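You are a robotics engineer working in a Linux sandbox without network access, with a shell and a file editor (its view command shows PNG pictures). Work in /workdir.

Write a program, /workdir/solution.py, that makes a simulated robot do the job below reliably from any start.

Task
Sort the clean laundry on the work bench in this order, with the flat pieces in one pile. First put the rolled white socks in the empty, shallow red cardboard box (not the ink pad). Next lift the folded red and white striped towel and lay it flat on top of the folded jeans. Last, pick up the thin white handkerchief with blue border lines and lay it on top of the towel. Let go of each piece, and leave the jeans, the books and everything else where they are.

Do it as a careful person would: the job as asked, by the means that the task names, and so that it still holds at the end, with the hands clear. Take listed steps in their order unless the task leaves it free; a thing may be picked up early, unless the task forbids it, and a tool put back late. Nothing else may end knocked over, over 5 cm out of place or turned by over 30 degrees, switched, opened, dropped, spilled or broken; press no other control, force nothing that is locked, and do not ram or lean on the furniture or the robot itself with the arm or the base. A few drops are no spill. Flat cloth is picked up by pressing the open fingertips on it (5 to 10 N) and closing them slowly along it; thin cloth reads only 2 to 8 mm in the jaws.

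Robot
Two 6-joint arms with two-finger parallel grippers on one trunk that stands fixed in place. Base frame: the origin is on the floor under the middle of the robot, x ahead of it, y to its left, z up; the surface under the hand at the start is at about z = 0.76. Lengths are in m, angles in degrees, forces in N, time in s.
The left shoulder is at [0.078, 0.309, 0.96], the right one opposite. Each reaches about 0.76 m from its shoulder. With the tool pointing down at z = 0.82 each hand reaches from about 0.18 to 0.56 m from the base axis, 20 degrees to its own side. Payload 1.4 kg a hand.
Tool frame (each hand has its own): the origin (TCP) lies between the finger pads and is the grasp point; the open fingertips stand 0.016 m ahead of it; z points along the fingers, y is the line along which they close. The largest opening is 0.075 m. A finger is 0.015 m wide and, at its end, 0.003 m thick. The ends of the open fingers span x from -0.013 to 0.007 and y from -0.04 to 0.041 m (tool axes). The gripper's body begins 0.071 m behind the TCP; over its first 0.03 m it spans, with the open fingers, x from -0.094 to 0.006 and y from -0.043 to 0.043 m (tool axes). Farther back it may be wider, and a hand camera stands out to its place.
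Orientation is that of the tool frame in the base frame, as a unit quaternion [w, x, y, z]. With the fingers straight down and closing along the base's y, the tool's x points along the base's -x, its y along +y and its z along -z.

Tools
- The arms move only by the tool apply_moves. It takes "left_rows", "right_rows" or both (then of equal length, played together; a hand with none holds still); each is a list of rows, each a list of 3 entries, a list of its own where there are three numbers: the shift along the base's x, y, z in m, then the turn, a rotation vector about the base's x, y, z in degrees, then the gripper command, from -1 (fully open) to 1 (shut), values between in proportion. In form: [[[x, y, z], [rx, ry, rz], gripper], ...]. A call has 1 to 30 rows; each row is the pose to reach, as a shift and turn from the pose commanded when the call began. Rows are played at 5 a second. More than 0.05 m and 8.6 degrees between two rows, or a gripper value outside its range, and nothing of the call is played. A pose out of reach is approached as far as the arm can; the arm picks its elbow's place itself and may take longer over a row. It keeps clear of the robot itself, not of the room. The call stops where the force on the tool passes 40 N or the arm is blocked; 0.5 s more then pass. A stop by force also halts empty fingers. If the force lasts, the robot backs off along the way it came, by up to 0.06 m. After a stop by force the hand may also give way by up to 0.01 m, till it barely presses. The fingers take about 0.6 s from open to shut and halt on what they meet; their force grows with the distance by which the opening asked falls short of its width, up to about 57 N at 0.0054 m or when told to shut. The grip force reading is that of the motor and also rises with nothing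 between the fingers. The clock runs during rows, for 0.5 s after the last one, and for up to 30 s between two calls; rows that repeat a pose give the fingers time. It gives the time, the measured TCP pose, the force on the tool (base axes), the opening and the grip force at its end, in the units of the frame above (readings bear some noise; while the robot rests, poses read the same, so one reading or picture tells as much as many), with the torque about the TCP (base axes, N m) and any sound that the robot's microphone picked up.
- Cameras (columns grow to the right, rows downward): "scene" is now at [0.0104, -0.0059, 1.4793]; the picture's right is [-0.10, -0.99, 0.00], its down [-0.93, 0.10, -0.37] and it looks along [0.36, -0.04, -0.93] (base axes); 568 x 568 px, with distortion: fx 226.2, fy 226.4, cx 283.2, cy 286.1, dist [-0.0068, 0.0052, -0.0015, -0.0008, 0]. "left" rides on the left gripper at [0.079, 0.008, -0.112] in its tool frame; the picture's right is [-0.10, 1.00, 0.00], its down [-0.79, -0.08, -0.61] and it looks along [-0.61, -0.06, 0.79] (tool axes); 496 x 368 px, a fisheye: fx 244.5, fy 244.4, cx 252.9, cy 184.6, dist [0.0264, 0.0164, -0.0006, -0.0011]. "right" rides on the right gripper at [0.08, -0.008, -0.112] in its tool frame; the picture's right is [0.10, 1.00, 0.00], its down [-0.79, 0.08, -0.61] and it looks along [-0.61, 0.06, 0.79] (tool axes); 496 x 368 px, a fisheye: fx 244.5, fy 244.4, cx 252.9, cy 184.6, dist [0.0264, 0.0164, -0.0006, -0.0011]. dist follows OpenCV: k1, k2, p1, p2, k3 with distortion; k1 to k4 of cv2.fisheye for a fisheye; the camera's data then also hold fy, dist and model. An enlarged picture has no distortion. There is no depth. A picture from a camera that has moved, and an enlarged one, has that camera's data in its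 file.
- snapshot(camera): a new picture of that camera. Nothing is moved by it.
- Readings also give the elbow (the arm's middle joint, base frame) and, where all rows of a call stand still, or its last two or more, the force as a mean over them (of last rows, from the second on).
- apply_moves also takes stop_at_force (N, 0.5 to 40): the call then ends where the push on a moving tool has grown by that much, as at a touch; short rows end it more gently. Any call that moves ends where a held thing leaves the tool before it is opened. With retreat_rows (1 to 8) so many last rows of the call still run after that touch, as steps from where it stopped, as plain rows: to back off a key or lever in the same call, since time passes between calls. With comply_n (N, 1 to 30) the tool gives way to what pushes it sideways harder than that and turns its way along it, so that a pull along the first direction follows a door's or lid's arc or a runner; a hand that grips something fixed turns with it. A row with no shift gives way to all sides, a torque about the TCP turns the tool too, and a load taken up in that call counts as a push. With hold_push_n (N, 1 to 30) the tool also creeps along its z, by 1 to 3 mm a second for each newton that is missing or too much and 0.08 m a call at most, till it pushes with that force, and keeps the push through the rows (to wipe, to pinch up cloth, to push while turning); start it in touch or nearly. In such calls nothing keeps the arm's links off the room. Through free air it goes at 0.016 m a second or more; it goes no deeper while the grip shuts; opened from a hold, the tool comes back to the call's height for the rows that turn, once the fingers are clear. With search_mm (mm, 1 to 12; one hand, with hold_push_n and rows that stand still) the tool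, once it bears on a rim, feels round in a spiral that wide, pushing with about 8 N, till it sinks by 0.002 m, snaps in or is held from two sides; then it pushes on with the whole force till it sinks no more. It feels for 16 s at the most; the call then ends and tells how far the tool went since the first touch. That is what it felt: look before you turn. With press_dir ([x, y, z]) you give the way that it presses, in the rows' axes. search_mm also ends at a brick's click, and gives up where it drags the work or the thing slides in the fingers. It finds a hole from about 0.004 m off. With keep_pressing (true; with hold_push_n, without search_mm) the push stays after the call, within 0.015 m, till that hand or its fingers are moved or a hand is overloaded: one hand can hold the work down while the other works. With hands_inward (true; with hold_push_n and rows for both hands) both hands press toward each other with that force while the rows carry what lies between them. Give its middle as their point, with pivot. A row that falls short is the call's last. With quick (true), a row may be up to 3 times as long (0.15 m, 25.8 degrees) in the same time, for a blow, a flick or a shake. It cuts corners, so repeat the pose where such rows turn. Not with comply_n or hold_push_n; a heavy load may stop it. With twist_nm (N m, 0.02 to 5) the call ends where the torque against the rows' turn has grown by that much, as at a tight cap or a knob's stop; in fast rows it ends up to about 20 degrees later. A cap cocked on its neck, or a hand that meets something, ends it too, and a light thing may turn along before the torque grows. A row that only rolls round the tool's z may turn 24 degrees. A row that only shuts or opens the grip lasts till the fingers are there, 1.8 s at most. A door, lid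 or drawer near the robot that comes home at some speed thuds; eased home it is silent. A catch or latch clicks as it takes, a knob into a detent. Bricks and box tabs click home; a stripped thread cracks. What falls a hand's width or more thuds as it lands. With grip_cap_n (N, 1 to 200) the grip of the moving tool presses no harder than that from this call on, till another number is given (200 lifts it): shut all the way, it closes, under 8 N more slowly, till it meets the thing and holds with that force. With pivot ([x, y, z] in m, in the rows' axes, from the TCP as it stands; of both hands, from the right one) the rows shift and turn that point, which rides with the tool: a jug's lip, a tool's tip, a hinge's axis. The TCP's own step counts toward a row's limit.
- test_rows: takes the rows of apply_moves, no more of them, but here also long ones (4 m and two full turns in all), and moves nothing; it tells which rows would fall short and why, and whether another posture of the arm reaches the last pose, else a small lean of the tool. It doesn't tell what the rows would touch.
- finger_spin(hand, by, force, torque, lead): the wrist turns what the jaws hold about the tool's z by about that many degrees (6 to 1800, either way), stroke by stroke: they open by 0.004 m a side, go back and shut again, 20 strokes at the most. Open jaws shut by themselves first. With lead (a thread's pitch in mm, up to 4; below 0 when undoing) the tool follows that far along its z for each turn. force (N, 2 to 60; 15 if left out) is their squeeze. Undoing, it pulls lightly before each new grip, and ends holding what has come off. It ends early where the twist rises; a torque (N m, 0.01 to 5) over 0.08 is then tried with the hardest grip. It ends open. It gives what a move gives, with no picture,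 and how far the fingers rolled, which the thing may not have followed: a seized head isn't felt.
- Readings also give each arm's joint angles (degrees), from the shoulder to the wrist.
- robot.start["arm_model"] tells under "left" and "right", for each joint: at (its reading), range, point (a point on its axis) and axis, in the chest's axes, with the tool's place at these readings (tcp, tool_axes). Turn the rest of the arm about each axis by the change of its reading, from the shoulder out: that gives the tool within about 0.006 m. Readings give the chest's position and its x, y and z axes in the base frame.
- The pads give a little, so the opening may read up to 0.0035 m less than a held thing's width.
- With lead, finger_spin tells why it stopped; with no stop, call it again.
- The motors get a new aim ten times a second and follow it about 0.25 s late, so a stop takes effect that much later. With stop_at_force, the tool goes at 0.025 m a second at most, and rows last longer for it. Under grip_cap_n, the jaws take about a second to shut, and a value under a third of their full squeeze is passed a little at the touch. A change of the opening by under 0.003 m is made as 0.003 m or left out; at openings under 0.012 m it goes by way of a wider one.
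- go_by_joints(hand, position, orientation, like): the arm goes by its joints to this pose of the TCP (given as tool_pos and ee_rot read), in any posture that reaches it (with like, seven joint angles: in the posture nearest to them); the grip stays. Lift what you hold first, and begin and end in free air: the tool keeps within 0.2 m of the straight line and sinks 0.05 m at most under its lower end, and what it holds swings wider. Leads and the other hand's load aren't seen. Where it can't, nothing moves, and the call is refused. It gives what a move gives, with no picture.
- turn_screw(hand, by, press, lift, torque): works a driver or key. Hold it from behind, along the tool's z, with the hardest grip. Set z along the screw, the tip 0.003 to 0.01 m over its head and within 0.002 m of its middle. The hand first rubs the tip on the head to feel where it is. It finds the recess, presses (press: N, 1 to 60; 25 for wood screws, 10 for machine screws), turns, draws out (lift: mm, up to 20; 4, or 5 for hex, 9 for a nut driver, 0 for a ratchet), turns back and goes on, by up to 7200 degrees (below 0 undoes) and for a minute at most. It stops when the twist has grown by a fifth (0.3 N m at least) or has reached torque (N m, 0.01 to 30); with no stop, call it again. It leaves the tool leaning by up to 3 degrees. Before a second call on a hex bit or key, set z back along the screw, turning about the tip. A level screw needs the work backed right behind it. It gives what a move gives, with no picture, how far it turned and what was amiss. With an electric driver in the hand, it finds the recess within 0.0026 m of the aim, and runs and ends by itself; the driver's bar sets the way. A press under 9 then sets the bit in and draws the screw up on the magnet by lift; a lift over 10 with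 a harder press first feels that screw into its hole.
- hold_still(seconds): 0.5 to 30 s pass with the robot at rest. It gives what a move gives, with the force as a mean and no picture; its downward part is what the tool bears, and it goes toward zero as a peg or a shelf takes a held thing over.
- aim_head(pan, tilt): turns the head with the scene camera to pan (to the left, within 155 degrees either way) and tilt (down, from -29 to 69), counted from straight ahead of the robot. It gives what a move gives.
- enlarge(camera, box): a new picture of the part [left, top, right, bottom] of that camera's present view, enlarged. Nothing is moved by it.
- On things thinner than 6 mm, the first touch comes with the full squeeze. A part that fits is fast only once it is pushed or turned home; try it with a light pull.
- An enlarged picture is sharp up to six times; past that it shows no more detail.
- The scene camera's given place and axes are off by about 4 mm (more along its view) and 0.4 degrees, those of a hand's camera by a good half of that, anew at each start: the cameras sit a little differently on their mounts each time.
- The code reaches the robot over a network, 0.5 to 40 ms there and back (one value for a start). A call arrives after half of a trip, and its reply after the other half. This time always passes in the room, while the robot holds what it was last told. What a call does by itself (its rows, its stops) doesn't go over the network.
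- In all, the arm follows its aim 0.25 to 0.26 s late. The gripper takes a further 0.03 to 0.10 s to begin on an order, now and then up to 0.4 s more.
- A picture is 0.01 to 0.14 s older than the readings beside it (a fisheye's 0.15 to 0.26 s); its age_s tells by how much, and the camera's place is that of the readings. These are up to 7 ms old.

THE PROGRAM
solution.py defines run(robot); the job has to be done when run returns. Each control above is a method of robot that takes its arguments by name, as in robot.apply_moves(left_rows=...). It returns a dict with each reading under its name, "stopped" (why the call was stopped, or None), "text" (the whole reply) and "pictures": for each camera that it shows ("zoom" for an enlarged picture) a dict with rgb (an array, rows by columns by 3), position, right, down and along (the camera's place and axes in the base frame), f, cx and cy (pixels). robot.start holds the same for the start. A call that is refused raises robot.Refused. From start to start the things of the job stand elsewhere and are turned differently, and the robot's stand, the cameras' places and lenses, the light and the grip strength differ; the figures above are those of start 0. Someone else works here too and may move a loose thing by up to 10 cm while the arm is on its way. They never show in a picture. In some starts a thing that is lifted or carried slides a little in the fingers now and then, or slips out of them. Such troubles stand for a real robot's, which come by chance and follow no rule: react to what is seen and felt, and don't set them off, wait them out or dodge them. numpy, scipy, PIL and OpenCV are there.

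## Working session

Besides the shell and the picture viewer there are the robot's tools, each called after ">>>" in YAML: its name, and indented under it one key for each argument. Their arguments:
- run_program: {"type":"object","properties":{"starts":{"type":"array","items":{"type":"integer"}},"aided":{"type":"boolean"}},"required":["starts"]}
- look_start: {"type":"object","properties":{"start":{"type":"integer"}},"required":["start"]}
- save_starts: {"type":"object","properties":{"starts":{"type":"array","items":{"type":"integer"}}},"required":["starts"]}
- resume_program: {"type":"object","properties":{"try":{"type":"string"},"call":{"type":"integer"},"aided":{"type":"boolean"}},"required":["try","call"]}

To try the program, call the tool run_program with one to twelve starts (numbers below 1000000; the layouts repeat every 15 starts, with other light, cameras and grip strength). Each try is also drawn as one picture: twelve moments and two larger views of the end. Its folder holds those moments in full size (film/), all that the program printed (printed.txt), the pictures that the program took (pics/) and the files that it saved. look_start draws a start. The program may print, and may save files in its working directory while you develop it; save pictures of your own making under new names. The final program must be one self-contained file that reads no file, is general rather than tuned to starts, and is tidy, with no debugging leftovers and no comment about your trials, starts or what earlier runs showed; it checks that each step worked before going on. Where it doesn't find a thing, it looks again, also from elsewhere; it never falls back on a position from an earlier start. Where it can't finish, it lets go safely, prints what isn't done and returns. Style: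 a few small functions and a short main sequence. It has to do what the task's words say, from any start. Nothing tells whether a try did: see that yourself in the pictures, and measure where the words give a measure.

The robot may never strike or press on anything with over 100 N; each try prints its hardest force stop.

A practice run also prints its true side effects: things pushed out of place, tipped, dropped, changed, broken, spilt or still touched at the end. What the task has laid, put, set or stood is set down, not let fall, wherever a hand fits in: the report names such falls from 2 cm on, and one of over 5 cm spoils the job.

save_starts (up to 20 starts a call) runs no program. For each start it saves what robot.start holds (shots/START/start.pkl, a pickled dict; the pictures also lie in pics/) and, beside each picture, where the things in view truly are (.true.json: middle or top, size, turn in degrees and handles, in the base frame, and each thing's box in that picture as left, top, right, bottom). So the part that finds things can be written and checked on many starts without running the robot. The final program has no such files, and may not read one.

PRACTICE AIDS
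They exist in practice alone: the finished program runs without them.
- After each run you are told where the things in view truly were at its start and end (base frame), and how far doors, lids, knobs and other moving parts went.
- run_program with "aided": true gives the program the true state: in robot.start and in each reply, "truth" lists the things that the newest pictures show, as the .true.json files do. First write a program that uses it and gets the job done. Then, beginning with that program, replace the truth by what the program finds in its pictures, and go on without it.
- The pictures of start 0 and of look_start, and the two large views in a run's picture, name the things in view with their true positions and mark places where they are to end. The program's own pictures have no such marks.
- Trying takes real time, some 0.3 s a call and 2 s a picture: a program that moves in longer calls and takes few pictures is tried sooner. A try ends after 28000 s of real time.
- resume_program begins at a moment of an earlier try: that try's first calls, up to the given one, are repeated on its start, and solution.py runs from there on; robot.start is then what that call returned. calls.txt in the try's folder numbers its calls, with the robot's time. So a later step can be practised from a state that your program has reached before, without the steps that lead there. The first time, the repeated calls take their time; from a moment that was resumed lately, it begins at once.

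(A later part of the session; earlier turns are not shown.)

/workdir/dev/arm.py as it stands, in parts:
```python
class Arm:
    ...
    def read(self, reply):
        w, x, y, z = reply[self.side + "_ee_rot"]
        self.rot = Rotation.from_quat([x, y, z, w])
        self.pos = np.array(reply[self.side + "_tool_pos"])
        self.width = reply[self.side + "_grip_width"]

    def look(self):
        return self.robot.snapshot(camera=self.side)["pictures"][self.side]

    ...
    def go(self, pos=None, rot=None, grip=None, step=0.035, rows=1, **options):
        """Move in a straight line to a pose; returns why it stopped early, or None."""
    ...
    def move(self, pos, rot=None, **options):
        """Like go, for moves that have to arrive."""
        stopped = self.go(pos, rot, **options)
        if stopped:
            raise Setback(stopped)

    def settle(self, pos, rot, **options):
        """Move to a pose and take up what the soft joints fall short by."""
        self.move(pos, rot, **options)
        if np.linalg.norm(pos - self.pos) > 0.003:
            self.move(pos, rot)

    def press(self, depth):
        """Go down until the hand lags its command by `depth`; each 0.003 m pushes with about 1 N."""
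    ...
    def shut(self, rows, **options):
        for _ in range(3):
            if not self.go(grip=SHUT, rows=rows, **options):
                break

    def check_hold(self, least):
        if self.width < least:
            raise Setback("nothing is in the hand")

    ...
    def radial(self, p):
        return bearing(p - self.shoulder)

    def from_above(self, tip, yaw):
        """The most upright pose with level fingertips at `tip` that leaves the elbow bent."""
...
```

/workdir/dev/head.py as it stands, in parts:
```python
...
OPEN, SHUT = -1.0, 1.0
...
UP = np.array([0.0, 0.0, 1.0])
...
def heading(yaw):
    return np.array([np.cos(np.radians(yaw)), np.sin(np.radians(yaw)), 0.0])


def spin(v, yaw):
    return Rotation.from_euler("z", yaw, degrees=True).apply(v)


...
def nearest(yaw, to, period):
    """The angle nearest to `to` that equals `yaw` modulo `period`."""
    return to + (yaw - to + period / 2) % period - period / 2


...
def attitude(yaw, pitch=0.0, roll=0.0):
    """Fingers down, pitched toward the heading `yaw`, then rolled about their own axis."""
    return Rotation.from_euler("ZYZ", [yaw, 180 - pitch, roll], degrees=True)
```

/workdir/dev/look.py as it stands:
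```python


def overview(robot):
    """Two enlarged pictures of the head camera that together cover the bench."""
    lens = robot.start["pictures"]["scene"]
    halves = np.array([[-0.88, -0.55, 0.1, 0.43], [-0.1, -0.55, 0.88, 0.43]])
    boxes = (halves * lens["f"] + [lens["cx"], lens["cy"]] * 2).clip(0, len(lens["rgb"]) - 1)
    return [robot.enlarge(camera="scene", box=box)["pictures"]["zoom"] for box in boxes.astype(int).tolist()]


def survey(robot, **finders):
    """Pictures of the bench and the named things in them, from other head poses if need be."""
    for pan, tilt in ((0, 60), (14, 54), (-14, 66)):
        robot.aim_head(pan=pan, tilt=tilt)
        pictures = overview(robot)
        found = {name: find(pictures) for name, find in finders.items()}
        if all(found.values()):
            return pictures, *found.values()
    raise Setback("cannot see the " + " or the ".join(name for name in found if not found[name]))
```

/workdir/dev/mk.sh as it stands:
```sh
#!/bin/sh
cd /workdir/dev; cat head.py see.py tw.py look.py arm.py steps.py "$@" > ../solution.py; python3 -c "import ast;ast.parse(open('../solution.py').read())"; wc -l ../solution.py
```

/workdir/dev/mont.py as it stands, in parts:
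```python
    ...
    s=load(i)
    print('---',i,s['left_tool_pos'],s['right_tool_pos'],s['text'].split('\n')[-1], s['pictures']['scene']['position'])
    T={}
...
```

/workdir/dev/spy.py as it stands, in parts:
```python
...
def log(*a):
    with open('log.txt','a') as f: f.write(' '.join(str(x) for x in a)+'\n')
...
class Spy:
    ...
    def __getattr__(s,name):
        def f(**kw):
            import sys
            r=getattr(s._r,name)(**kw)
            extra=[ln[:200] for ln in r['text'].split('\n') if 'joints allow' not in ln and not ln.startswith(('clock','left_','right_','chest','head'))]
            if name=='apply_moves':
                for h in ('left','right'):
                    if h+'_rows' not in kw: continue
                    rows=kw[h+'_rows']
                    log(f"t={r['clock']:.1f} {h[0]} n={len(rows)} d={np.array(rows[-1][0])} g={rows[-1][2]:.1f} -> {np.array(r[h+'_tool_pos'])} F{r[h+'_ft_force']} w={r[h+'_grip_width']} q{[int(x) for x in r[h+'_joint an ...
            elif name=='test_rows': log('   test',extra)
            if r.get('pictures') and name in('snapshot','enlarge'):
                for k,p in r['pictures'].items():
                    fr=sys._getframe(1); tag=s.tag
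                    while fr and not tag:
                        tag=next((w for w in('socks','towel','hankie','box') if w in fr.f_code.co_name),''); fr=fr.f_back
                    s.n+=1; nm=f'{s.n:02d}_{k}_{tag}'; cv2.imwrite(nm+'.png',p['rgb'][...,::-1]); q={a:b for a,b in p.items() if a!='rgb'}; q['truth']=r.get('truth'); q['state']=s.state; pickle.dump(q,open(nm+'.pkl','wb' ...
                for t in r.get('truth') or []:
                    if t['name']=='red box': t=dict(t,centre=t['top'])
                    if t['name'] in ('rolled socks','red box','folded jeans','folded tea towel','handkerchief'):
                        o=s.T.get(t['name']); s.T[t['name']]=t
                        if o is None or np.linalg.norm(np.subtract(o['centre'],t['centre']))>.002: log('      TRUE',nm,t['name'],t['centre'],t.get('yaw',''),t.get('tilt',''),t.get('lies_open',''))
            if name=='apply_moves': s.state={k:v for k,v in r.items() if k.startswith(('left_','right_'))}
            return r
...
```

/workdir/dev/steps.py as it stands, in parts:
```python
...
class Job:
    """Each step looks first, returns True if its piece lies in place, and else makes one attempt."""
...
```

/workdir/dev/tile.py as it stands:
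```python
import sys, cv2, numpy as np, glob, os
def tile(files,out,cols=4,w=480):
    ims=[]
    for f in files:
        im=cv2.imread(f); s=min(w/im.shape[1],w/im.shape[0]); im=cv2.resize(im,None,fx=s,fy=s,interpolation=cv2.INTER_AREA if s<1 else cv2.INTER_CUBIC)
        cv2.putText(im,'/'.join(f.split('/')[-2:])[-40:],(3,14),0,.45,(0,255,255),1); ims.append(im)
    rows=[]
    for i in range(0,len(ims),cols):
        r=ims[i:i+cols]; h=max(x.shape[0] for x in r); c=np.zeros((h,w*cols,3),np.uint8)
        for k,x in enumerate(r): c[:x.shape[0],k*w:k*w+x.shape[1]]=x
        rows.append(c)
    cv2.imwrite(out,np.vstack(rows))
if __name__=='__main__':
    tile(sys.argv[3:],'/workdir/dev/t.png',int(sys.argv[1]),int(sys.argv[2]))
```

>>> run_program:
  starts: [43,36,47,48,56,54]

```text
start 43: the program ran to its end; ended at 372 s after 202 calls; force stops 0; side effects: none; picture: runs/013_start43/film.png
truly, at the start (base frame, m): rolled socks middle [0.329, 0.309, 0.79], turned -138.0 degrees; red box top [0.333, 0.138, 0.764], turned -101.0 degrees; folded tea towel middle [0.362, -0.402, 0.858], turned -95.0 degrees; folded jeans middle [0.399, -0.102, 0.776], turned -92.0 degrees; handkerchief middle [0.612, 0.201, 0.779], its own corners [[0.499, 0.336, 0.779], [0.48, 0.088, 0.78], [0.727, 0.071, 0.779], [0.747, 0.311, 0.781]], 100% lying open; red card box middle [0.333, 0.138, 0.773], turned -101.0 degrees; book middle [0.373, -0.395, 0.835], turned -95.0 degrees; book middle [0.373, -0.395, 0.805], turned -95.0 degrees; book middle [0.373, -0.395, 0.775], turned -95.0 degrees; rubber stamp middle [0.63, -0.327, 0.799], turned -95.0 degrees; right bench drawer middle [0.364, -0.379, 0.645], slid to 0.0 (shut 0.0, open 0.32); left bench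 drawer middle [0.418, 0.229, 0.645], slid to 0.0 (shut 0.0, open 0.32); sponge middle [0.682, -0.081, 0.776]; cassette middle [0.454, -0.553, 0.764], turned -105.0 degrees
truly, at the end (base frame, m): rolled socks middle [0.317, 0.148, 0.794], turned 165.0 degrees; red box top [0.333, 0.138, 0.764], turned -101.0 degrees; folded tea towel middle [0.399, -0.124, 0.8], turned -92.0 degrees; folded jeans middle [0.399, -0.102, 0.776], turned -92.0 degrees; handkerchief middle [0.39, -0.112, 0.821], its own corners [[0.337, -0.043, 0.818], [0.402, -0.106, 0.838], [0.423, -0.06, 0.808], [0.43, -0.122, 0.826]], 20% lying open; book middle [0.374, -0.395, 0.835], turned -95.0 degrees; book middle [0.373, -0.395, 0.805], turned -95.0 degrees; recipe card middle [0.209, -0.601, 0.761], turned -95.0 degrees; recipe card middle [0.313, -0.61, 0.761], turned -95.0 degrees; book middle [0.373, -0.395, 0.775], turned -95.0 degrees; cassette middle [0.454, -0.553, 0.764], turned -105.0 degrees; cassette middle [0.438, -0.682, 0.764], turned -87.0 degrees; disc player play key middle [0.585, -0.549, 0.801], slid to -0.0 (shut 0.0, open 0.002); disc player skip key middle [0.582, -0.578, 0.801], slid to -0.0 (shut 0.0, open 0.002); cassette middle [0.528, -0.685, 0.764], turned -100.0 degrees; disc player open catch middle [0.61, -0.556, 0.807], slid to -0.0 (shut 0.0, open 0.006)
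truly, parts that move: right bench drawer slides from 0 (shut) to 320 (open) mm: 0 at the start, 0 to 0 on the way, 0 at the end; left bench drawer slides from 0 (shut) to 320 (open) mm: 0 at the start, 0 to 0 on the way, 0 at the end; disc player play key slides from 0 (shut) to 2 (open) mm: -0 at the start, -0 to -0 on the way, -0 at the end; disc player skip key slides from 0 (shut) to 2 (open) mm: -0 at the start, -0 to -0 on the way, -0 at the end; iron heat dial turns from 0 (shut) to 270 (open) degrees: 0 at the start, 0 to 0 on the way, 0 at the end; disc player open catch slides from 0 (shut) to 6 (open) mm: -0 at the start, -0 to -0 on the way, -0 at the end
Not done: handkerchief onto the towel

start 36: the program ran to its end; ended at 107 s after 80 calls; force stops 0; side effects: none; picture: runs/013_start36/film.png
truly, at the start (base frame, m): rolled socks middle [0.38, 0.308, 0.79], turned 157.0 degrees; red box top [0.385, 0.149, 0.764], turned -92.0 degrees; folded tea towel middle [0.414, -0.401, 0.858], turned -92.0 degrees; folded jeans middle [0.375, -0.136, 0.776], turned -96.0 degrees; handkerchief middle [0.633, 0.214, 0.779], its own corners [[0.513, 0.343, 0.779], [0.506, 0.095, 0.78], [0.754, 0.09, 0.779], [0.762, 0.332, 0.781]], 100% lying open; red card box middle [0.385, 0.149, 0.773], turned -92.0 degrees; book middle [0.424, -0.393, 0.835], turned -92.0 degrees; book middle [0.424, -0.393, 0.805], turned -92.0 degrees; book middle [0.424, -0.393, 0.775], turned -92.0 degrees; left bench drawer middle [0.437, 0.232, 0.645], slid to 0.0 (shut 0.0, open 0.32)
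truly, at the end (base frame, m): rolled socks middle [0.385, 0.155, 0.794], turned 177.0 degrees; folded tea towel middle [0.394, -0.148, 0.8], turned -99.0 degrees; folded jeans middle [0.375, -0.136, 0.776], turned -96.0 degrees; handkerchief middle [0.392, -0.143, 0.812], its own corners [[0.448, -0.009, 0.799], [0.393, -0.137, 0.808], [0.379, -0.177, 0.808], [0.526, -0.141, 0.796]], 50% lying open; recipe card middle [0.271, -0.607, 0.761], turned -92.0 degrees; book middle [0.424, -0.393, 0.835], turned -92.0 degrees; book middle [0.424, -0.393, 0.805], turned -92.0 degrees; recipe card middle [0.376, -0.611, 0.761], turned -92.0 degrees; book middle [0.424, -0.393, 0.775], turned -92.0 degrees; cassette middle [0.513, -0.546, 0.764], turned -102.0 degrees; cassette middle [0.503, -0.676, 0.764], turned -84.0 degrees; right bench drawer middle [0.414, -0.377, 0.645], slid to 0.0 (shut 0.0, open 0.32)
truly, parts that move: left bench drawer slides from 0 (shut) to 320 (open) mm: 0 at the start, 0 to 0 on the way, 0 at the end; right bench drawer slides from 0 (shut) to 320 (open) mm: 0 at the start, 0 to 0 on the way, 0 at the end; iron heat dial turns from 0 (shut) to 270 (open) degrees: 0 at the start, 0 to 0 on the way, 0 at the end; disc player play key slides from 0 (shut) to 2 (open) mm: -0 at the start, -0 to -0 on the way, -0 at the end; disc player open catch slides from 0 (shut) to 6 (open) mm: -0 at the start, -0 to -0 on the way, -0 at the end; disc player skip key slides from 0 (shut) to 2 (open) mm: -0 at the start, -0 to -0 on the way, -0 at the end
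The laundry is sorted.

start 47: the program ran to its end; ended at 100 s after 76 calls; force stops 0; side effects: none; picture: runs/013_start47/film.png
truly, at the start (base frame, m): rolled socks middle [0.428, 0.284, 0.79], turned -115.0 degrees; red box top [0.414, 0.122, 0.764], turned -7.0 degrees; folded tea towel middle [0.494, -0.467, 0.858], turned -91.0 degrees; folded jeans middle [0.533, -0.17, 0.776], turned -96.0 degrees; handkerchief middle [0.705, 0.15, 0.779], its own corners [[0.583, 0.278, 0.779], [0.58, 0.029, 0.78], [0.828, 0.028, 0.779], [0.832, 0.27, 0.781]], 100% lying open; book middle [0.505, -0.459, 0.835], turned -91.0 degrees; book middle [0.505, -0.459, 0.805], turned -91.0 degrees; book middle [0.505, -0.459, 0.775], turned -91.0 degrees; red card box middle [0.414, 0.122, 0.773], turned -7.0 degrees; right bench drawer middle [0.494, -0.444, 0.645], slid to 0.0 (shut 0.0, open 0.32)
truly, at the end (base frame, m): rolled socks middle [0.414, 0.122, 0.794], turned 82.0 degrees; red box top [0.414, 0.122, 0.764], turned -7.0 degrees; folded tea towel middle [0.545, -0.175, 0.8], turned -107.0 degrees; folded jeans middle [0.533, -0.17, 0.776], turned -96.0 degrees; handkerchief middle [0.543, -0.148, 0.809], its own corners [[0.55, -0.019, 0.761], [0.554, -0.152, 0.808], [0.568, -0.182, 0.808], [0.677, -0.104, 0.792]], 58% lying open; book middle [0.505, -0.459, 0.835], turned -91.0 degrees; recipe card middle [0.354, -0.675, 0.761], turned -91.0 degrees; book middle [0.505, -0.459, 0.805], turned -91.0 degrees; book middle [0.505, -0.459, 0.775], turned -91.0 degrees; recipe card middle [0.459, -0.678, 0.761], turned -91.0 degrees
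truly, parts that move: right bench drawer slides from 0 (shut) to 320 (open) mm: 0 at the start, 0 to 0 on the way, 0 at the end; left bench drawer slides from 0 (shut) to 320 (open) mm: 0 at the start, 0 to 0 on the way, 0 at the end; iron heat dial turns from 0 (shut) to 270 (open) degrees: 0 at the start, 0 to 0 on the way, 0 at the end; disc player play key slides from 0 (shut) to 2 (open) mm: -0 at the start, -0 to -0 on the way, -0 at the end; disc player skip key slides from 0 (shut) to 2 (open) mm: -0 at the start, -0 to -0 on the way, -0 at the end; disc player open catch slides from 0 (shut) to 6 (open) mm: -0 at the start, -0 to -0 on the way, -0 at the end
The laundry is sorted.

start 48: the program ran to its end; ended at 120 s after 86 calls; force stops 0; side effects: none; picture: runs/013_start48/film.png
truly, at the start (base frame, m): rolled socks middle [0.24, 0.423, 0.79], turned 92.0 degrees; red box top [0.367, 0.279, 0.764], turned 5.0 degrees; folded tea towel middle [0.402, -0.286, 0.858], turned -89.0 degrees; folded jeans middle [0.36, -0.016, 0.776], turned -84.0 degrees; handkerchief middle [0.588, 0.34, 0.779], its own corners [[0.461, 0.462, 0.779], [0.467, 0.214, 0.78], [0.715, 0.223, 0.779], [0.71, 0.464, 0.781]], 100% lying open; red card box middle [0.367, 0.279, 0.773], turned 5.0 degrees; book middle [0.412, -0.277, 0.835], turned -89.0 degrees; book middle [0.412, -0.277, 0.805], turned -89.0 degrees; book middle [0.412, -0.277, 0.775], turned -89.0 degrees; left bench drawer middle [0.391, 0.348, 0.645], slid to 0.0 (shut 0.0, open 0.32); table ironing board middle [0.586, 0.441, 0.769], turned -89.0 degrees; right bench drawer middle [0.401, -0.262, 0.645], slid to 0.0 (shut 0.0, open 0.32)
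truly, at the end (base frame, m): rolled socks middle [0.365, 0.279, 0.794], turned -85.0 degrees; folded tea towel middle [0.364, -0.03, 0.8], turned -85.0 degrees; folded jeans middle [0.36, -0.016, 0.776], turned -84.0 degrees; handkerchief middle [0.359, -0.039, 0.814], its own corners [[0.443, 0.051, 0.796], [0.344, -0.001, 0.808], [0.359, -0.046, 0.808], [0.478, -0.013, 0.792]], 45% lying open; recipe card middle [0.271, -0.499, 0.761], turned -89.0 degrees; recipe card middle [0.376, -0.498, 0.761], turned -89.0 degrees; book middle [0.412, -0.277, 0.835], turned -89.0 degrees; book middle [0.412, -0.277, 0.805], turned -89.0 degrees; red card box middle [0.367, 0.279, 0.773], turned 5.0 degrees; book middle [0.412, -0.277, 0.775], turned -89.0 degrees; cassette middle [0.506, -0.556, 0.764], turned -81.0 degrees; cassette middle [0.509, -0.426, 0.764], turned -99.0 degrees; eject key middle [0.541, -0.779, 0.905], slid to -0.0 (shut 0.0, open 0.008)
truly, parts that move: left bench drawer slides from 0 (shut) to 320 (open) mm: 0 at the start, 0 to 0 on the way, 0 at the end; right bench drawer slides from 0 (shut) to 320 (open) mm: 0 at the start, 0 to 0 on the way, 0 at the end; eject key slides from 0 (shut) to 8 (open) mm: -0 at the start, -0 to -0 on the way, -0 at the end; iron heat dial turns from 0 (shut) to 270 (open) degrees: 0 at the start, 0 to 0 on the way, 0 at the end; disc player play key slides from 0 (shut) to 2 (open) mm: -0 at the start, -0 to -0 on the way, -0 at the end; disc player open catch slides from 0 (shut) to 6 (open) mm: -0 at the start, -0 to -0 on the way, -0 at the end; disc player skip key slides from 0 (shut) to 2 (open) mm: -0 at the start, -0 to -0 on the way, -0 at the end
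Attempt given up: nothing is in the hand
The laundry is sorted.

start 56: the program ran to its end; ended at 108 s after 78 calls; force stops 0; side effects: none; picture: runs/013_start56/film.png
truly, at the start (base frame, m): rolled socks middle [0.396, 0.263, 0.79], turned -132.0 degrees; red box top [0.397, 0.12, 0.764], turned -98.0 degrees; folded tea towel middle [0.413, -0.429, 0.858], turned -95.0 degrees; folded jeans middle [0.481, -0.125, 0.776], turned -95.0 degrees; handkerchief middle [0.663, 0.174, 0.779], its own corners [[0.55, 0.309, 0.779], [0.53, 0.062, 0.78], [0.778, 0.045, 0.779], [0.798, 0.285, 0.781]], 100% lying open; red card box middle [0.397, 0.12, 0.773], turned -98.0 degrees; book middle [0.424, -0.421, 0.835], turned -95.0 degrees; book middle [0.424, -0.421, 0.805], turned -95.0 degrees; book middle [0.424, -0.421, 0.775], turned -95.0 degrees; right bench drawer middle [0.415, -0.405, 0.645], slid to 0.0 (shut 0.0, open 0.32); left bench drawer middle [0.469, 0.203, 0.645], slid to 0.0 (shut 0.0, open 0.32); rubber stamp middle [0.681, -0.353, 0.799], turned -95.0 degrees
truly, at the end (base frame, m): rolled socks middle [0.38, 0.119, 0.794], turned 169.0 degrees; folded tea towel middle [0.485, -0.125, 0.8], turned -82.0 degrees; folded jeans middle [0.48, -0.124, 0.776], turned -95.0 degrees; handkerchief middle [0.49, -0.099, 0.813], its own corners [[0.534, 0.02, 0.796], [0.46, -0.075, 0.808], [0.497, -0.079, 0.81], [0.6, -0.047, 0.799]], 46% lying open; recipe card middle [0.26, -0.627, 0.761], turned -95.0 degrees; book middle [0.426, -0.422, 0.835], turned -95.0 degrees; book middle [0.425, -0.421, 0.805], turned -95.0 degrees; recipe card middle [0.365, -0.636, 0.761], turned -95.0 degrees; book middle [0.424, -0.421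, 0.775], turned -95.0 degrees; cassette middle [0.505, -0.579, 0.764], turned -105.0 degrees; cassette middle [0.489, -0.708, 0.764], turned -87.0 degrees; right bench drawer middle [0.415, -0.405, 0.645], slid to 0.0 (shut 0.0, open 0.32)
truly, parts that move: right bench drawer slides from 0 (shut) to 320 (open) mm: 0 at the start, 0 to 0 on the way, 0 at the end; left bench drawer slides from 0 (shut) to 320 (open) mm: 0 at the start, 0 to 0 on the way, 0 at the end; iron heat dial turns from 0 (shut) to 270 (open) degrees: 0 at the start, 0 to 0 on the way, 0 at the end; disc player play key slides from 0 (shut) to 2 (open) mm: -0 at the start, -0 to -0 on the way, -0 at the end; disc player open catch slides from 0 (shut) to 6 (open) mm: -0 at the start, -0 to -0 on the way, -0 at the end; disc player skip key slides from 0 (shut) to 2 (open) mm: -0 at the start, -0 to -0 on the way, -0 at the end
The laundry is sorted.

start 54: the program ran to its end; ended at 109 s after 80 calls; force stops 0; side effects: none; picture: runs/013_start54/film.png
truly, at the start (base frame, m): rolled socks middle [0.4, 0.228, 0.79], turned 64.0 degrees; red box top [0.313, 0.054, 0.764], turned 94.0 degrees; folded tea towel middle [0.39, -0.519, 0.858], turned -96.0 degrees; folded jeans middle [0.461, -0.215, 0.776], turned -96.0 degrees; handkerchief middle [0.647, 0.082, 0.779], its own corners [[0.535, 0.218, 0.779], [0.512, -0.03, 0.78], [0.76, -0.049, 0.779], [0.782, 0.191, 0.781]], 100% lying open; book middle [0.401, -0.511, 0.835], turned -96.0 degrees; book middle [0.401, -0.511, 0.805], turned -96.0 degrees; book middle [0.401, -0.511, 0.775], turned -96.0 degrees; red card box middle [0.313, 0.054, 0.773], turned 94.0 degrees; right bench drawer middle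 [0.392, -0.495, 0.645], slid to 0.0 (shut 0.0, open 0.32)
truly, at the end (base frame, m): rolled socks middle [0.309, 0.045, 0.794], turned 6.0 degrees; folded tea towel middle [0.477, -0.223, 0.8], turned -93.0 degrees; folded jeans middle [0.461, -0.215, 0.776], turned -96.0 degrees; handkerchief middle [0.469, -0.213, 0.815], its own corners [[0.528, -0.09, 0.802], [0.469, -0.176, 0.808], [0.447, -0.22, 0.811], [0.584, -0.203, 0.792]], 42% lying open; book middle [0.401, -0.511, 0.835], turned -96.0 degrees; book middle [0.401, -0.511, 0.805], turned -96.0 degrees; book middle [0.401, -0.511, 0.775], turned -96.0 degrees; recipe card middle [0.235, -0.715, 0.761], turned -96.0 degrees; recipe card middle [0.339, -0.726, 0.761], turned -96.0 degrees; cassette middle [0.48, -0.67, 0.764], turned -106.0 degrees; right bench drawer middle [0.392, -0.495, 0.645], slid to 0.0 (shut 0.0, open 0.32)
truly, parts that move: right bench drawer slides from 0 (shut) to 320 (open) mm: 0 at the start, 0 to 0 on the way, 0 at the end; left bench drawer slides from 0 (shut) to 320 (open) mm: 0 at the start, 0 to 0 on the way, 0 at the end; iron heat dial turns from 0 (shut) to 270 (open) degrees: 0 at the start, 0 to 0 on the way, 0 at the end; disc player play key slides from 0 (shut) to 2 (open) mm: -0 at the start, -0 to -0 on the way, -0 at the end; disc player skip key slides from 0 (shut) to 2 (open) mm: -0 at the start, -0 to -0 on the way, -0 at the end; disc player open catch slides from 0 (shut) to 6 (open) mm: -0 at the start, -0 to -0 on the way, -0 at the end
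The laundry is sorted.
```

```bash
cd /workdir; grep -h "find_hankie\|find_towel\|towel_offset" runs/013_start43/log.txt | cut -c1-110; grep -H "towel_offset\|!" runs/013_*/log.txt | cut -c6-150; grep -A22 "pic .*left_hankie" runs/013_start48/log.txt | cut -c1-150 | head -36; python3 dev/tile.py 4 450 $(ls runs/013_start43/*zoom_hankie.png | sed -n 3,6p) runs/013_start48/*left_hankie.png
```

```text
    find_towel (array([ 0.356, -0.403,  0.858]), 174, 0.164, 0.162)
    towel_offset [-0.005 -0.008  0.02 ]
    find_towel (array([ 0.391, -0.124,  0.8  ]), 179, 0.161, 0.155)
    find_hankie (array([0.59 , 0.191, 0.809]), 175, 0.248, 0.242)
    find_hankie (array([0.616, 0.199, 0.778]), 175, 0.259, 0.253)
    find_hankie (array([ 0.421, -0.066,  0.809]), 90, 0.21, 0.192)
    find_hankie (array([ 0.437, -0.101,  0.809]), 120, 0.185, 0.146)
    find_hankie (array([ 0.437, -0.061,  0.809]), 45, 0.187, 0.183)
    find_hankie (array([ 0.444, -0.068,  0.809]), 28, 0.167, 0.135)
    find_hankie (array([ 0.446, -0.077,  0.809]), 153, 0.2, 0.191)
    find_hankie (array([ 0.427, -0.092,  0.809]), 98, 0.159, 0.132)
013_start36/log.txt:    towel_offset [-0.001 -0.    -0.007]
013_start43/log.txt:    towel_offset [-0.005 -0.008  0.02 ]
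013_start47/log.txt:    towel_offset [-0.002 -0.016 -0.004]
013_start48/log.txt:    towel_offset [ 0.007 -0.    -0.016]
013_start54/log.txt:    towel_offset [-0.013 -0.002 -0.003]
013_start54/log.txt:    ! stopped in row 9 (left hand): the held thing left the tool; the commanded pose is now the measured one
013_start56/log.txt:    towel_offset [-0.002 -0.017  0.016]
013_start56/log.txt:    ! left hand out of reach, approached as far as the arm can: row 1 (row 1: the arm can't take that pose from this posture;
   pic 20_left_hankie
t=88.6 l n=4 d=[ 0.002 -0.004 -0.112] g=-1.0 -> [0.596 0.275 0.827] F[-10.8, 0.8, -0.6] w=0.0749 q[2, 63, 0, 42, 56, 91, 3]
   pic 21_left_hankie
t=90.2 l n=5 d=[ 0.     0.    -0.024] g=-1.0 -> [0.6   0.274 0.806] F[-2.3, 0.5, 2.2] w=0.0749 q[3, 63, 0, 46, 51, 91, 3]
t=91.5 l n=4 d=[ 0.     0.    -0.021] g=-1.0 -> [0.6   0.275 0.793] F[2.3, -0.7, 5.3] w=0.0749 q[2, 64, 0, 47, 49, 91, 3]
t=92.6 l n=3 d=[ 0.     0.    -0.013] g=-1.0 -> [0.6   0.275 0.792] F[3.5, -0.5, 10.3] w=0.0749 q[3, 64, 0, 48, 48, 92, 3]
t=100.1 l n=10 d=[0. 0. 0.] g=1.0 -> [0.61  0.275 0.792] F[2.6, -0.1, 7.8] w=0.0077 q[3, 64, 0, 49, 45, 92, 3]
t=101.6 l n=5 d=[-0.014  0.001  0.081] g=1.0 -> [0.579 0.276 0.833] F[-0.3, 0.1, -2.6] w=0.0074 q[2, 57, 0, 51, 54, 91, 3]
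t=104.3 l n=11 d=[-0.015 -0.031  0.179] g=1.0 -> [0.567 0.246 1.014] F[-5.2, 1.0, -4.8] w=0.0074 q[6, 43, 0, 38, 70, 93, 7]
t=106.6 l n=9 d=[-0.067 -0.144  0.011] g=1.0 -> [0.501 0.104 1.037] F[-12.2, 4.4, -7.3] w=0.0074 q[22, 42, 0, 33, 79, 79, -22]
t=108.6 l n=7 d=[-0.051 -0.052 -0.08 ] g=1.0 -> [0.452 0.048 0.96 ] F[-6.6, 5.0, -2.4] w=0.0074 q[32, 48, 0, 39, 80, 86, -15]
t=110.5 l n=7 d=[-0.075 -0.064 -0.068] g=1.0 -> [ 0.376 -0.013  0.881] F[5.7, -5.0, 0.9] w=0.0074 q[44, 43, 0, 66, 61, 89, -2]
t=112.4 l n=7 d=[-0.073 -0.07  -0.045] g=1.0 -> [ 0.304 -0.086  0.846] F[-0.4, 0.3, 1.9] w=0.0074 q[57, 45, 0, 70, 52, 91, 9]
t=113.9 l n=5 d=[0. 0. 0.] g=-1.0 -> [ 0.303 -0.086  0.844] F[0.2, -0.6, 1.9] w=0.0749 q[57, 45, 0, 71, 52, 91, 9]
t=115.6 l n=6 d=[-0.     0.004  0.112] g=-1.0 -> [ 0.303 -0.08   0.956] F[-4.1, 7.2, -3.1] w=0.0749 q[57, 45, 0, 46, 78, 91, 9]
t=118.9 l n=14 d=[-0.083  0.58   0.064] g=-1.0 -> [0.216 0.5   1.017] F[-2.4, -4.5, -4.6] w=0.0749 q[-51, -4, 0, 99, 73, 87, -15]
   pic 22_zoom_towel
   pic 23_zoom_towel
    find_hankie (array([ 0.382, -0.04 ,  0.809]), 59, 0.211, 0.16)ls: cannot access 'runs/013_start43/*zoom_hankie.png': No such file or directory
```

View /workdir/dev/t.png

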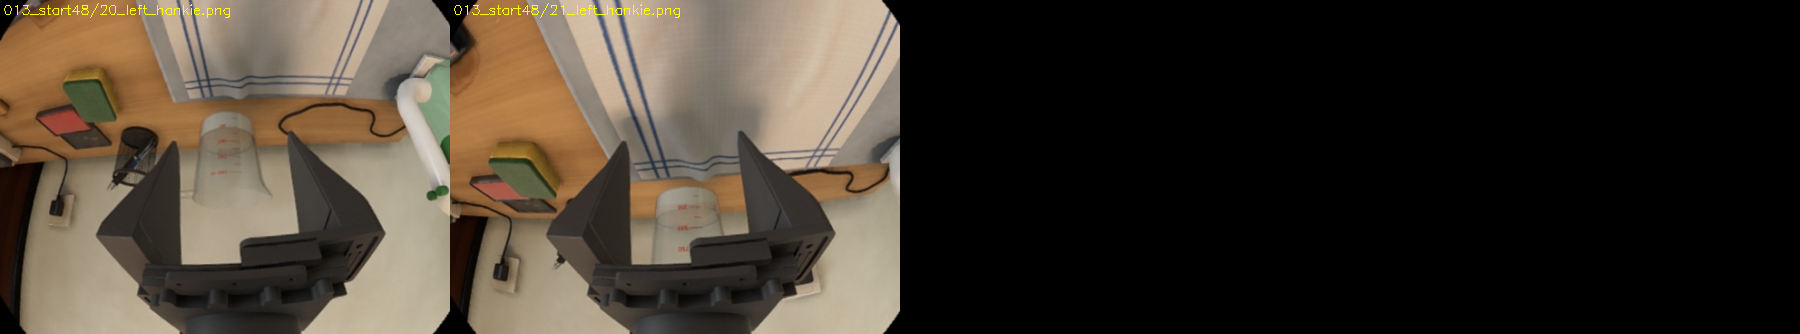

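```bash
cd /workdir; grep -v "pic " runs/013_start48/log.txt | cut -c1-140 | sed -n 3,34p; grep -B4 -A4 "left the tool" runs/013_start54/log.txt | cut -c1-140; grep -B3 -A2 "out of reach" runs/013_start56/log.txt | cut -c1-230;  python3 dev/tile.py 4 450 $(ls runs/013_start43/*zoom_towel.png | sed -n '7p;8p;9p;11p') $(ls runs/013_start48/*left_socks.png | head -4)
```

```text
    find_socks (array([0.247, 0.429, 0.79 ]), 90, 0.116, 0.06)
    find_box (array([0.367, 0.277, 0.786]), 95, 0.175, 0.121)
t=7.9 l n=8 d=[ 0.029 -0.068 -0.1  ] g=-1.0 -> [0.251 0.433 0.923] F[0.6, 2.0, 2.2] w=0.0749 q[-42, -1, 0, 119, 61, 90, 46]
t=8.6 l n=1 d=[-0.004 -0.004 -0.003] g=-1.0 -> [0.247 0.429 0.918] F[1.8, 2.5, 1.8] w=0.0749 q[-42, -1, 0, 120, 61, 90, 47]
    find_socks (array([0.238, 0.418, 0.79 ]), 93, 0.102, 0.058)
t=9.6 l n=2 d=[-0.009 -0.011 -0.058] g=-1.0 -> [0.238 0.419 0.86 ] F[2.1, 0.7, 1.0] w=0.0749 q[-42, 0, 0, 133, 46, 90, 50]
    find_socks (array([0.24 , 0.419, 0.79 ]), 93, 0.105, 0.057)
t=11.1 l n=5 d=[ 0.002  0.    -0.07 ] g=-1.0 -> [0.242 0.419 0.792] F[0.1, -0.2, 2.6] w=0.0749 q[-42, 11, 0, 140, 28, 90, 50]
t=15.4 l n=6 d=[0. 0. 0.] g=1.0 -> [0.24  0.416 0.79 ] F[1.1, 0.6, -0.5] w=0.0 q[-42, 11, 0, 140, 28, 89, 51]
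t=17.1 l n=6 d=[-0.017 -0.011  0.19 ] g=1.0 -> [0.223 0.403 0.975] F[0.4, -0.3, -2.1] w=0.0 q[-42, -10, 0, 115, 76, 89, 50]
t=19.4 l n=9 d=[-0.003  0.097  0.045] g=-1.0 -> [0.218 0.5   1.022] F[-3.8, -4.6, -5.6] w=0.0749 q[-51, -4, 0, 98, 74, 86, -16]
    find_socks (array([0.352, 0.464, 0.79 ]), 48, 0.124, 0.062)
    find_box (array([0.367, 0.278, 0.786]), 95, 0.175, 0.12)
t=22.2 l n=5 d=[ 0.134 -0.036 -0.102] g=-1.0 -> [0.351 0.465 0.92 ] F[-1.5, 0.8, 0.8] w=0.0749 q[-31, 24, 0, 89, 66, 89, 16]
    find_socks (array([0.345, 0.45 , 0.79 ]), 49, 0.099, 0.061)
t=23.4 l n=2 d=[-0.006 -0.015 -0.06 ] g=-1.0 -> [0.35  0.453 0.865] F[-3.7, -0.5, 1.1] w=0.0749 q[-30, 25, 0, 100, 53, 90, 18]
t=24.1 l n=1 d=[-0.006 -0.003 -0.005] g=-1.0 -> [0.343 0.449 0.858] F[1.7, 0.8, 1.6] w=0.0749 q[-30, 25, 0, 102, 53, 90, 18]
    find_socks (array([0.343, 0.457, 0.79 ]), 48, 0.109, 0.062)
t=25.6 l n=5 d=[-0.     0.008 -0.068] g=-1.0 -> [0.344 0.458 0.792] F[-1.6, -1.6, 3.6] w=0.0749 q[-31, 32, 0, 107, 40, 90, 17]
t=28.9 l n=6 d=[0. 0. 0.] g=1.0 -> [0.344 0.458 0.791] F[-1.2, -1.6, 2.8] w=0.0442 q[-31, 32, 0, 107, 39, 90, 16]
t=30.0 l n=3 d=[0.    0.    0.055] g=1.0 -> [0.34  0.455 0.837] F[-0.5, 0.2, -2.3] w=0.0429 q[-31, 27, 0, 103, 49, 90, 16]
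t=34.5 l n=20 d=[ 0.028 -0.177  0.002] g=1.0 -> [0.369 0.281 0.842] F[4.2, 0.6, -1.0] w=0.0429 q[11, 18, 0, 115, 46, 89, -73]
t=35.2 l n=1 d=[-0.002 -0.003 -0.003] g=1.0 -> [0.366 0.278 0.84 ] F[5.5, -1.2, -1.5] w=0.0429 q[11, 18, 0, 116, 45, 89, -73]
    find_box (array([0.366, 0.277, 0.786]), 95, 0.177, 0.122)
t=36.6 l n=4 d=[ 0.001  0.    -0.047] g=1.0 -> [0.368 0.277 0.797] F[-1.0, 0.1, 1.2] w=0.0429 q[12, 23, 0, 121, 34, 90, -73]
t=37.4 l n=1 d=[-0.001  0.001 -0.004] g=1.0 -> [0.367 0.277 0.793] F[-6.1, 1.1, 4.6] w=0.0429 q[12, 24, 0, 121, 34, 90, -73]
t=39.1 l n=5 d=[0. 0. 0.] g=-0.9 -> [0.366 0.277 0.792] F[0.1, 0.6, 0.3] w=0.071 q[12, 24, 0, 121, 34, 90, -73]
t=40.4 l n=4 d=[0.  0.  0.1] g=-0.9 -> [0.364 0.279 0.886] F[-2.6, 0.7, -2.9] w=0.071 q[12, 14, 0, 110, 56, 90, -73]
t=41.5 l n=3 d=[-0.02   0.001  0.094] g=-0.9 -> [0.345 0.281 0.98 ] F[-0.9, 0.7, -2.7] w=0.071 q[12, 6, 0, 98, 76, 90, -73]
t=45.6 l n=18 d=[-0.125  0.219  0.04 ] g=-1.0 -> [0.221 0.497 1.024] F[1.1, -0.6, -0.8] w=0.0739 q[-49, -4, 0, 98, 74, 88, -14]
    find_socks (array([0.368, 0.283, 0.79 ]), 94, 0.105, 0.069)
    find_box (array([0.367, 0.277, 0.786]), 94, 0.175, 0.121)
t=69.1 l n=5 d=[ 0.     0.    -0.024] g=-1.0 -> [0.648 0.015 0.803] F[-0.5, 0.4, 1.4] w=0.0747 q[29, 70, 0, 44, 20, 106, 15]
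t=70.4 l n=4 d=[ 0.     0.    -0.022] g=-1.0 -> [0.651 0.013 0.79 ] F[6.1, -2.6, 2.5] w=0.0747 q[29, 71, 0, 45, 17, 106, 15]
t=71.5 l n=3 d=[ 0.     0.    -0.013] g=-1.0 -> [0.656 0.011 0.789] F[-8.5, 5.4, 5.2] w=0.0747 q[29, 72, 0, 45, 15, 106, 15]
t=84.7 l n=10 d=[0. 0. 0.] g=1.0 -> [0.661 0.012 0.789] F[1.6, -0.1, -0.6] w=0.0057 q[28, 72, 0, 45, 13, 107, 15] 
    ! stopped in row 9 (left hand): the held thing left the tool; the commanded pose is now the measured one
t=87.2 l n=10 d=[0. 0. 0.] g=1.0 -> [0.661 0.012 0.79 ] F[-5.2, 2.5, 0.9] w=0.0016 q[28, 72, 0, 45, 13, 107, 15]
t=88.7 l n=5 d=[-0.015  0.005  0.078] g=1.0 -> [0.642 0.021 0.849] F[1.1, -0.3, -3.6] w=0.0016 q[29, 64, 0, 45, 25, 107, 15]
t=91.2 l n=10 d=[-0.028 -0.034  0.158] g=1.0 -> [ 0.617 -0.017  1.014] F[-1.6, 1.5, -2.6] w=0.0016 q[34, 53, 0, 34, 37, 113, 16]
t=93.2 l n=7 d=[ 0.003 -0.072  0.002] g=1.0 -> [ 0.617 -0.088  1.028] F[-12.9, 5.9, -4.0] w=0.0016 q[30, 50, 0, 48, 11, 71, -6]
t=53.1 l n=1 d=[ 0.004 -0.004 -0.009] g=1.0 -> [ 0.403 -0.101  0.912] F[-0.6, 1.5, 1.5] w=0.0099 q[44, 24, 0, 117, -14, 61, -111]
t=56.0 l n=12 d=[-0.001  0.001 -0.088] g=1.0 -> [ 0.414 -0.118  0.869] F[-3.2, 4.2, 7.0] w=0.0129 q[44, 36, 0, 119, -36, 60, -112]
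t=57.2 l n=4 d=[0. 0. 0.] g=0.0 -> [ 0.416 -0.12   0.876] F[-0.3, 0.5, 1.1] w=0.0126 q[44, 36, 0, 119, -37, 60, -112] 
    ! left hand out of reach, approached as far as the arm can: row 1 (row 1: the arm can't take that pose from this posture; short by 0.0 m and 8.0 degrees)
t=59.5 l n=9 d=[-0.021  0.062 -0.025] g=0.0 -> [ 0.396 -0.065  0.839] F[1.4, -3.3, 2.8] w=0.0372 q[40, 34, 0, 131, -43, 56, -114]
t=62.2 l n=11 d=[0.    0.    0.161] g=0.0 -> [ 0.383 -0.043  0.956] F[-1.1, 1.3, -1.9] w=0.0376 q[49, 12, 0, 106, 14, 87, -36]
```

View /workdir/dev/t.png

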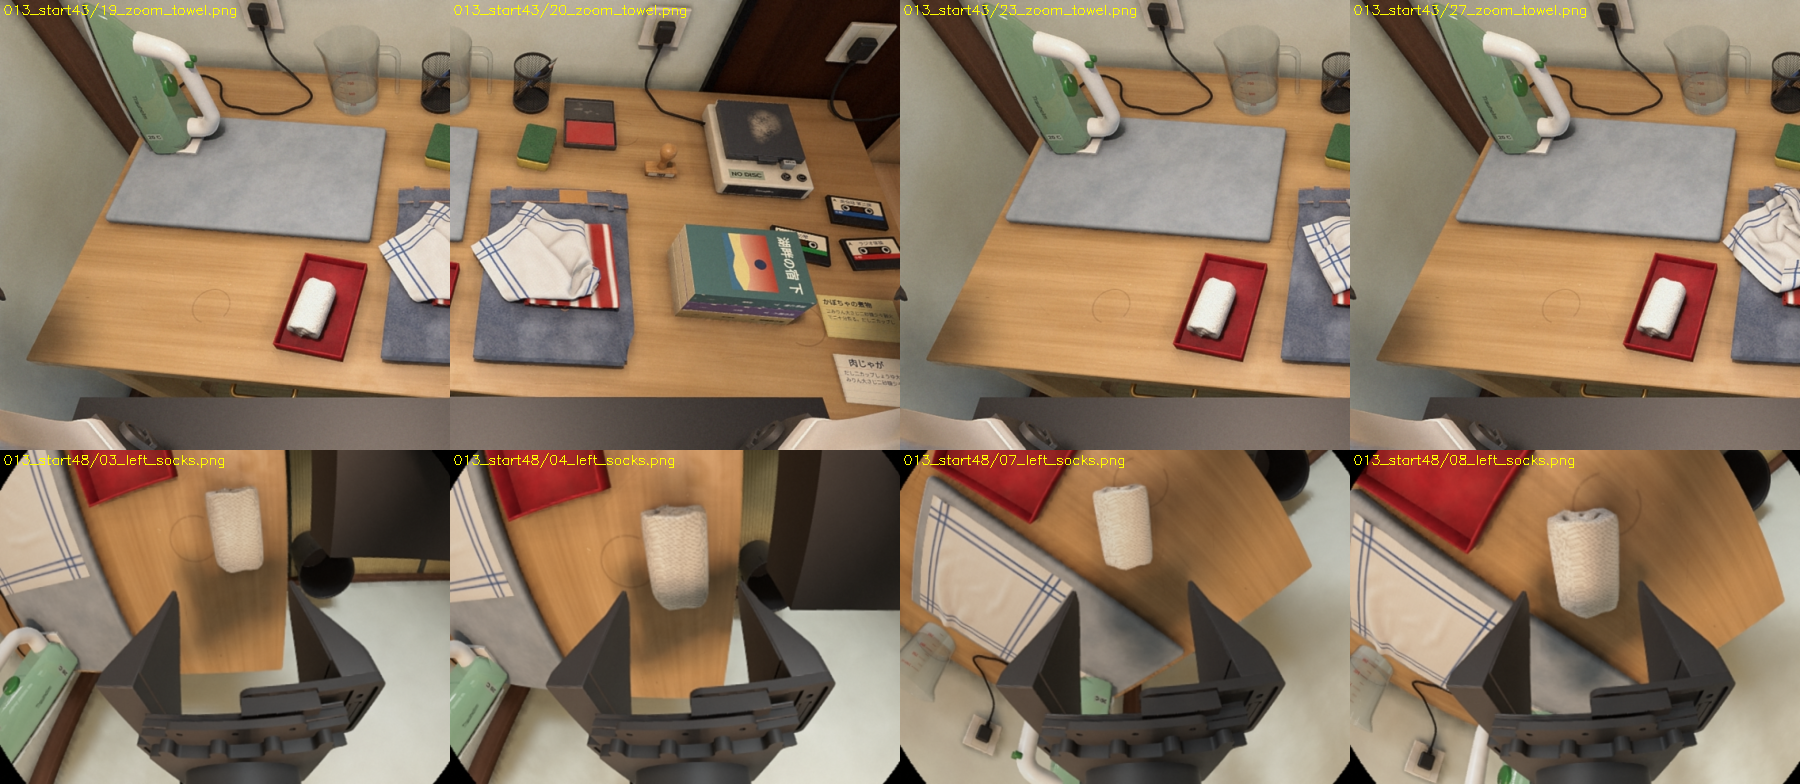

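```bash
cd /workdir; sed -n 1,16p runs/013_start48/calls.txt | cut -c1-120; cd dev; cat > r2.py <<'EOF'


def run(robot):
    left=Arm(robot,'left'); robot.tag='a'; left.look()
    for g in (-.5,-.2,1.0):
        left.go(grip=g,rows=2,grip_cap_n=25); left.look()
EOF
sh mk.sh r2.py spy.py
```

```text
1 1.9 s apply_moves
2 4.5 s apply_moves
3 5.5 s aim_head
4 5.5 s enlarge
5 5.6 s enlarge
6 7.9 s apply_moves
7 8.6 s apply_moves
8 8.6 s snapshot
9 9.6 s apply_moves
10 9.6 s snapshot
11 11.1 s apply_moves
12 15.4 s apply_moves
13 17.1 s apply_moves
14 19.4 s apply_moves
15 20.4 s aim_head
16 20.4 s enlarge
539 ../solution.py
```

>>> resume_program:
  try: "013_start48"
  call: 11
  aided: true

```text
start 48: the program ran to its end; ended at 17 s after 8 calls; force stops 0; side effects: none; picture: runs/014_start48/film.png
truly, at the start (base frame, m): rolled socks middle [0.24, 0.423, 0.79], turned 92.0 degrees; red box top [0.367, 0.279, 0.764], turned 5.0 degrees; folded tea towel middle [0.402, -0.286, 0.858], turned -89.0 degrees; folded jeans middle [0.36, -0.016, 0.776], turned -84.0 degrees; handkerchief middle [0.588, 0.34, 0.779], its own corners [[0.461, 0.462, 0.779], [0.467, 0.214, 0.78], [0.715, 0.223, 0.779], [0.71, 0.464, 0.781]], 100% lying open; red card box middle [0.367, 0.279, 0.773], turned 5.0 degrees; book middle [0.412, -0.277, 0.835], turned -89.0 degrees; book middle [0.412, -0.277, 0.805], turned -89.0 degrees; book middle [0.412, -0.277, 0.775], turned -89.0 degrees; left bench drawer middle [0.391, 0.348, 0.645], slid to 0.0 (shut 0.0, open 0.32); table ironing board middle [0.586, 0.441, 0.769], turned -89.0 degrees; right bench drawer middle [0.401, -0.262, 0.645], slid to 0.0 (shut 0.0, open 0.32)
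truly, at the end (base frame, m): rolled socks middle [0.341, 0.46, 0.791], turned 49.0 degrees; red box top [0.367, 0.279, 0.764], turned 5.0 degrees; folded tea towel middle [0.402, -0.286, 0.858], turned -89.0 degrees; folded jeans middle [0.36, -0.016, 0.776], turned -84.0 degrees; handkerchief middle [0.588, 0.34, 0.779], its own corners [[0.461, 0.462, 0.779], [0.467, 0.214, 0.78], [0.715, 0.223, 0.779], [0.71, 0.464, 0.781]], 100% lying open; red card box middle [0.367, 0.279, 0.773], turned 5.0 degrees; recipe card middle [0.271, -0.499, 0.761], turned -89.0 degrees; recipe card middle [0.376, -0.498, 0.761], turned -89.0 degrees; book middle [0.412, -0.277, 0.835], turned -89.0 degrees; table ironing board middle [0.586, 0.441, 0.769], turned -89.0 degrees; book middle [0.412, -0.277, 0.805], turned -89.0 degrees; book middle [0.412, -0.277, 0.775], turned -89.0 degrees; cassette middle [0.506, -0.556, 0.764], turned -81.0 degrees; cassette middle [0.509, -0.426, 0.764], turned -99.0 degrees; eject key middle [0.541, -0.779, 0.905], slid to -0.0 (shut 0.0, open 0.008)
truly, parts that move: left bench drawer slides from 0 (shut) to 320 (open) mm: 0 at the start, 0 to 0 on the way, 0 at the end; right bench drawer slides from 0 (shut) to 320 (open) mm: 0 at the start, 0 to 0 on the way, 0 at the end; eject key slides from 0 (shut) to 8 (open) mm: -0 at the start, -0 to -0 on the way, -0 at the end; iron heat dial turns from 0 (shut) to 270 (open) degrees: 0 at the start, 0 to 0 on the way, 0 at the end
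```

```bash
cd /workdir; cut -c1-140 runs/014_start48/log.txt;  python3 dev/tile.py 4 330 runs/014_start48/*left_a.png
```

```text
   pic 01_left_a
      TRUE 01_left_a rolled socks [0.356, 0.447, 0.791] 49.0 18 
      TRUE 01_left_a red box [0.367, 0.279, 0.764] 5.0  
      TRUE 01_left_a folded tea towel [0.402, -0.286, 0.858] -89.0 0 
      TRUE 01_left_a folded jeans [0.36, -0.016, 0.776] -84.0 0 
      TRUE 01_left_a handkerchief [0.588, 0.34, 0.779]   1.0
t=12.7 l n=2 d=[0. 0. 0.] g=-0.5 -> [0.241 0.417 0.79 ] F[0.2, 2.0, 0.4] w=0.056 q[-42, 11, 0, 140, 28, 89, 50]
   pic 02_left_a
      TRUE 02_left_a rolled socks [0.341, 0.46, 0.791] 49.0 19 
t=14.0 l n=2 d=[0. 0. 0.] g=-0.2 -> [0.242 0.417 0.79 ] F[0.3, 1.1, 1.0] w=0.0451 q[-42, 11, 0, 140, 28, 89, 50]
   pic 03_left_a
t=16.8 l n=2 d=[0. 0. 0.] g=1.0 -> [0.242 0.417 0.79 ] F[0.7, 1.6, -0.7] w=0.0 q[-42, 11, 0, 140, 28, 89, 50]
   pic 04_left_a
```

View /workdir/dev/t.png

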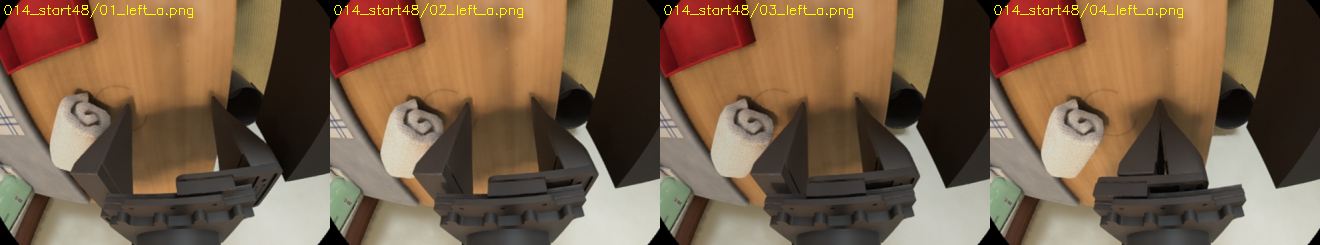

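```bash
cd /workdir/dev; cat > x1.py <<'EOF'


def pinch_hankie(arm, hankie):
    global V
    V='ABC'[int(arm.robot.start['left_tool_pos'][0]*1e4)%3]; log('VARIANT',V)
    yaw = nearest(hankie.yaw, arm.radial(hankie.centre), 90)
    pinch = hankie.centre + {'A':heading(yaw-90)*.07,'B':heading(yaw-90)*.085,'C':heading(yaw+180)*.095}[V]
    arm.move(*arm.from_above(pinch + UP * 0.14, yaw), grip=-0.25 if V=='B' else OPEN)
    arm.settle(*arm.from_above(pinch + UP * 0.035, yaw))
    arm.look()
    arm.press(0.024)
    arm.shut(10)
    arm.look()
    arm.move(*arm.from_above(pinch + UP * 0.08, yaw), step=0.018)
    arm.check_hold(0.0006)
    arm.move(*arm.from_above(pinch + [-0.03, -0.03, 0.22], yaw), step=0.018)
    return pinch


def lay_hankie(arm, lead, towel):
    yaw = arm.radial(towel.centre); lead={'A':.1,'B':.11,'C':.115}[V]
    for behind, height in ((0.3, 0.21), (0.22, 0.12), (0.13, 0.05), (0, 0.025)):
        tip = towel.centre + heading(yaw - 90) * (lead - behind) + UP * height
        arm.check_hold(0.0006)
        p,r=arm.from_above(tip, yaw)
        if V=='C': r=r*Rotation.from_euler('z',-90,degrees=True)
        arm.move(p,r, step=0.018)
    arm.go(grip=0.2 if V=='C' else OPEN, rows=5)
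    p,r2=arm.from_above(tip + UP * 0.12, yaw)
    arm.move(p,r if V=='C' else r2, step=0.02)
    Job.laid=True
_h=Job.hankie_onto_towel
def hankie_step(s):
    if getattr(Job,'laid',0):
        _,h=survey(s.robot,handkerchief=s.locate_hankie); T=s.robot.T; d=np.subtract(T['handkerchief']['centre'],T['folded tea towel']['centre'])
        print(V,'open',T['handkerchief']['lies_open'],'true radial/behind',spin(d,-s.left.radial(s.towel.centre))[:2],'seen',spin(h.centre-s.towel.centre,-s.left.radial(s.towel.centre))[:2]); return True
    return _h(s)
Job.hankie_onto_towel=hankie_step
EOF
sh mk.sh x1.py spy.py; python3 - <<'EOF'
exec(open('/workdir/dev/head.py').read())
r=attitude(-45,10)*Rotation.from_euler('z',-90,degrees=True); print('camera side',r.apply([1,0,0]),'drag',heading(-135))
EOF
```

```text
571 ../solution.py
camera side [-7.07106781e-01 -7.07106781e-01 -2.08166817e-17] drag [-0.70710678 -0.70710678  0.        ]
```

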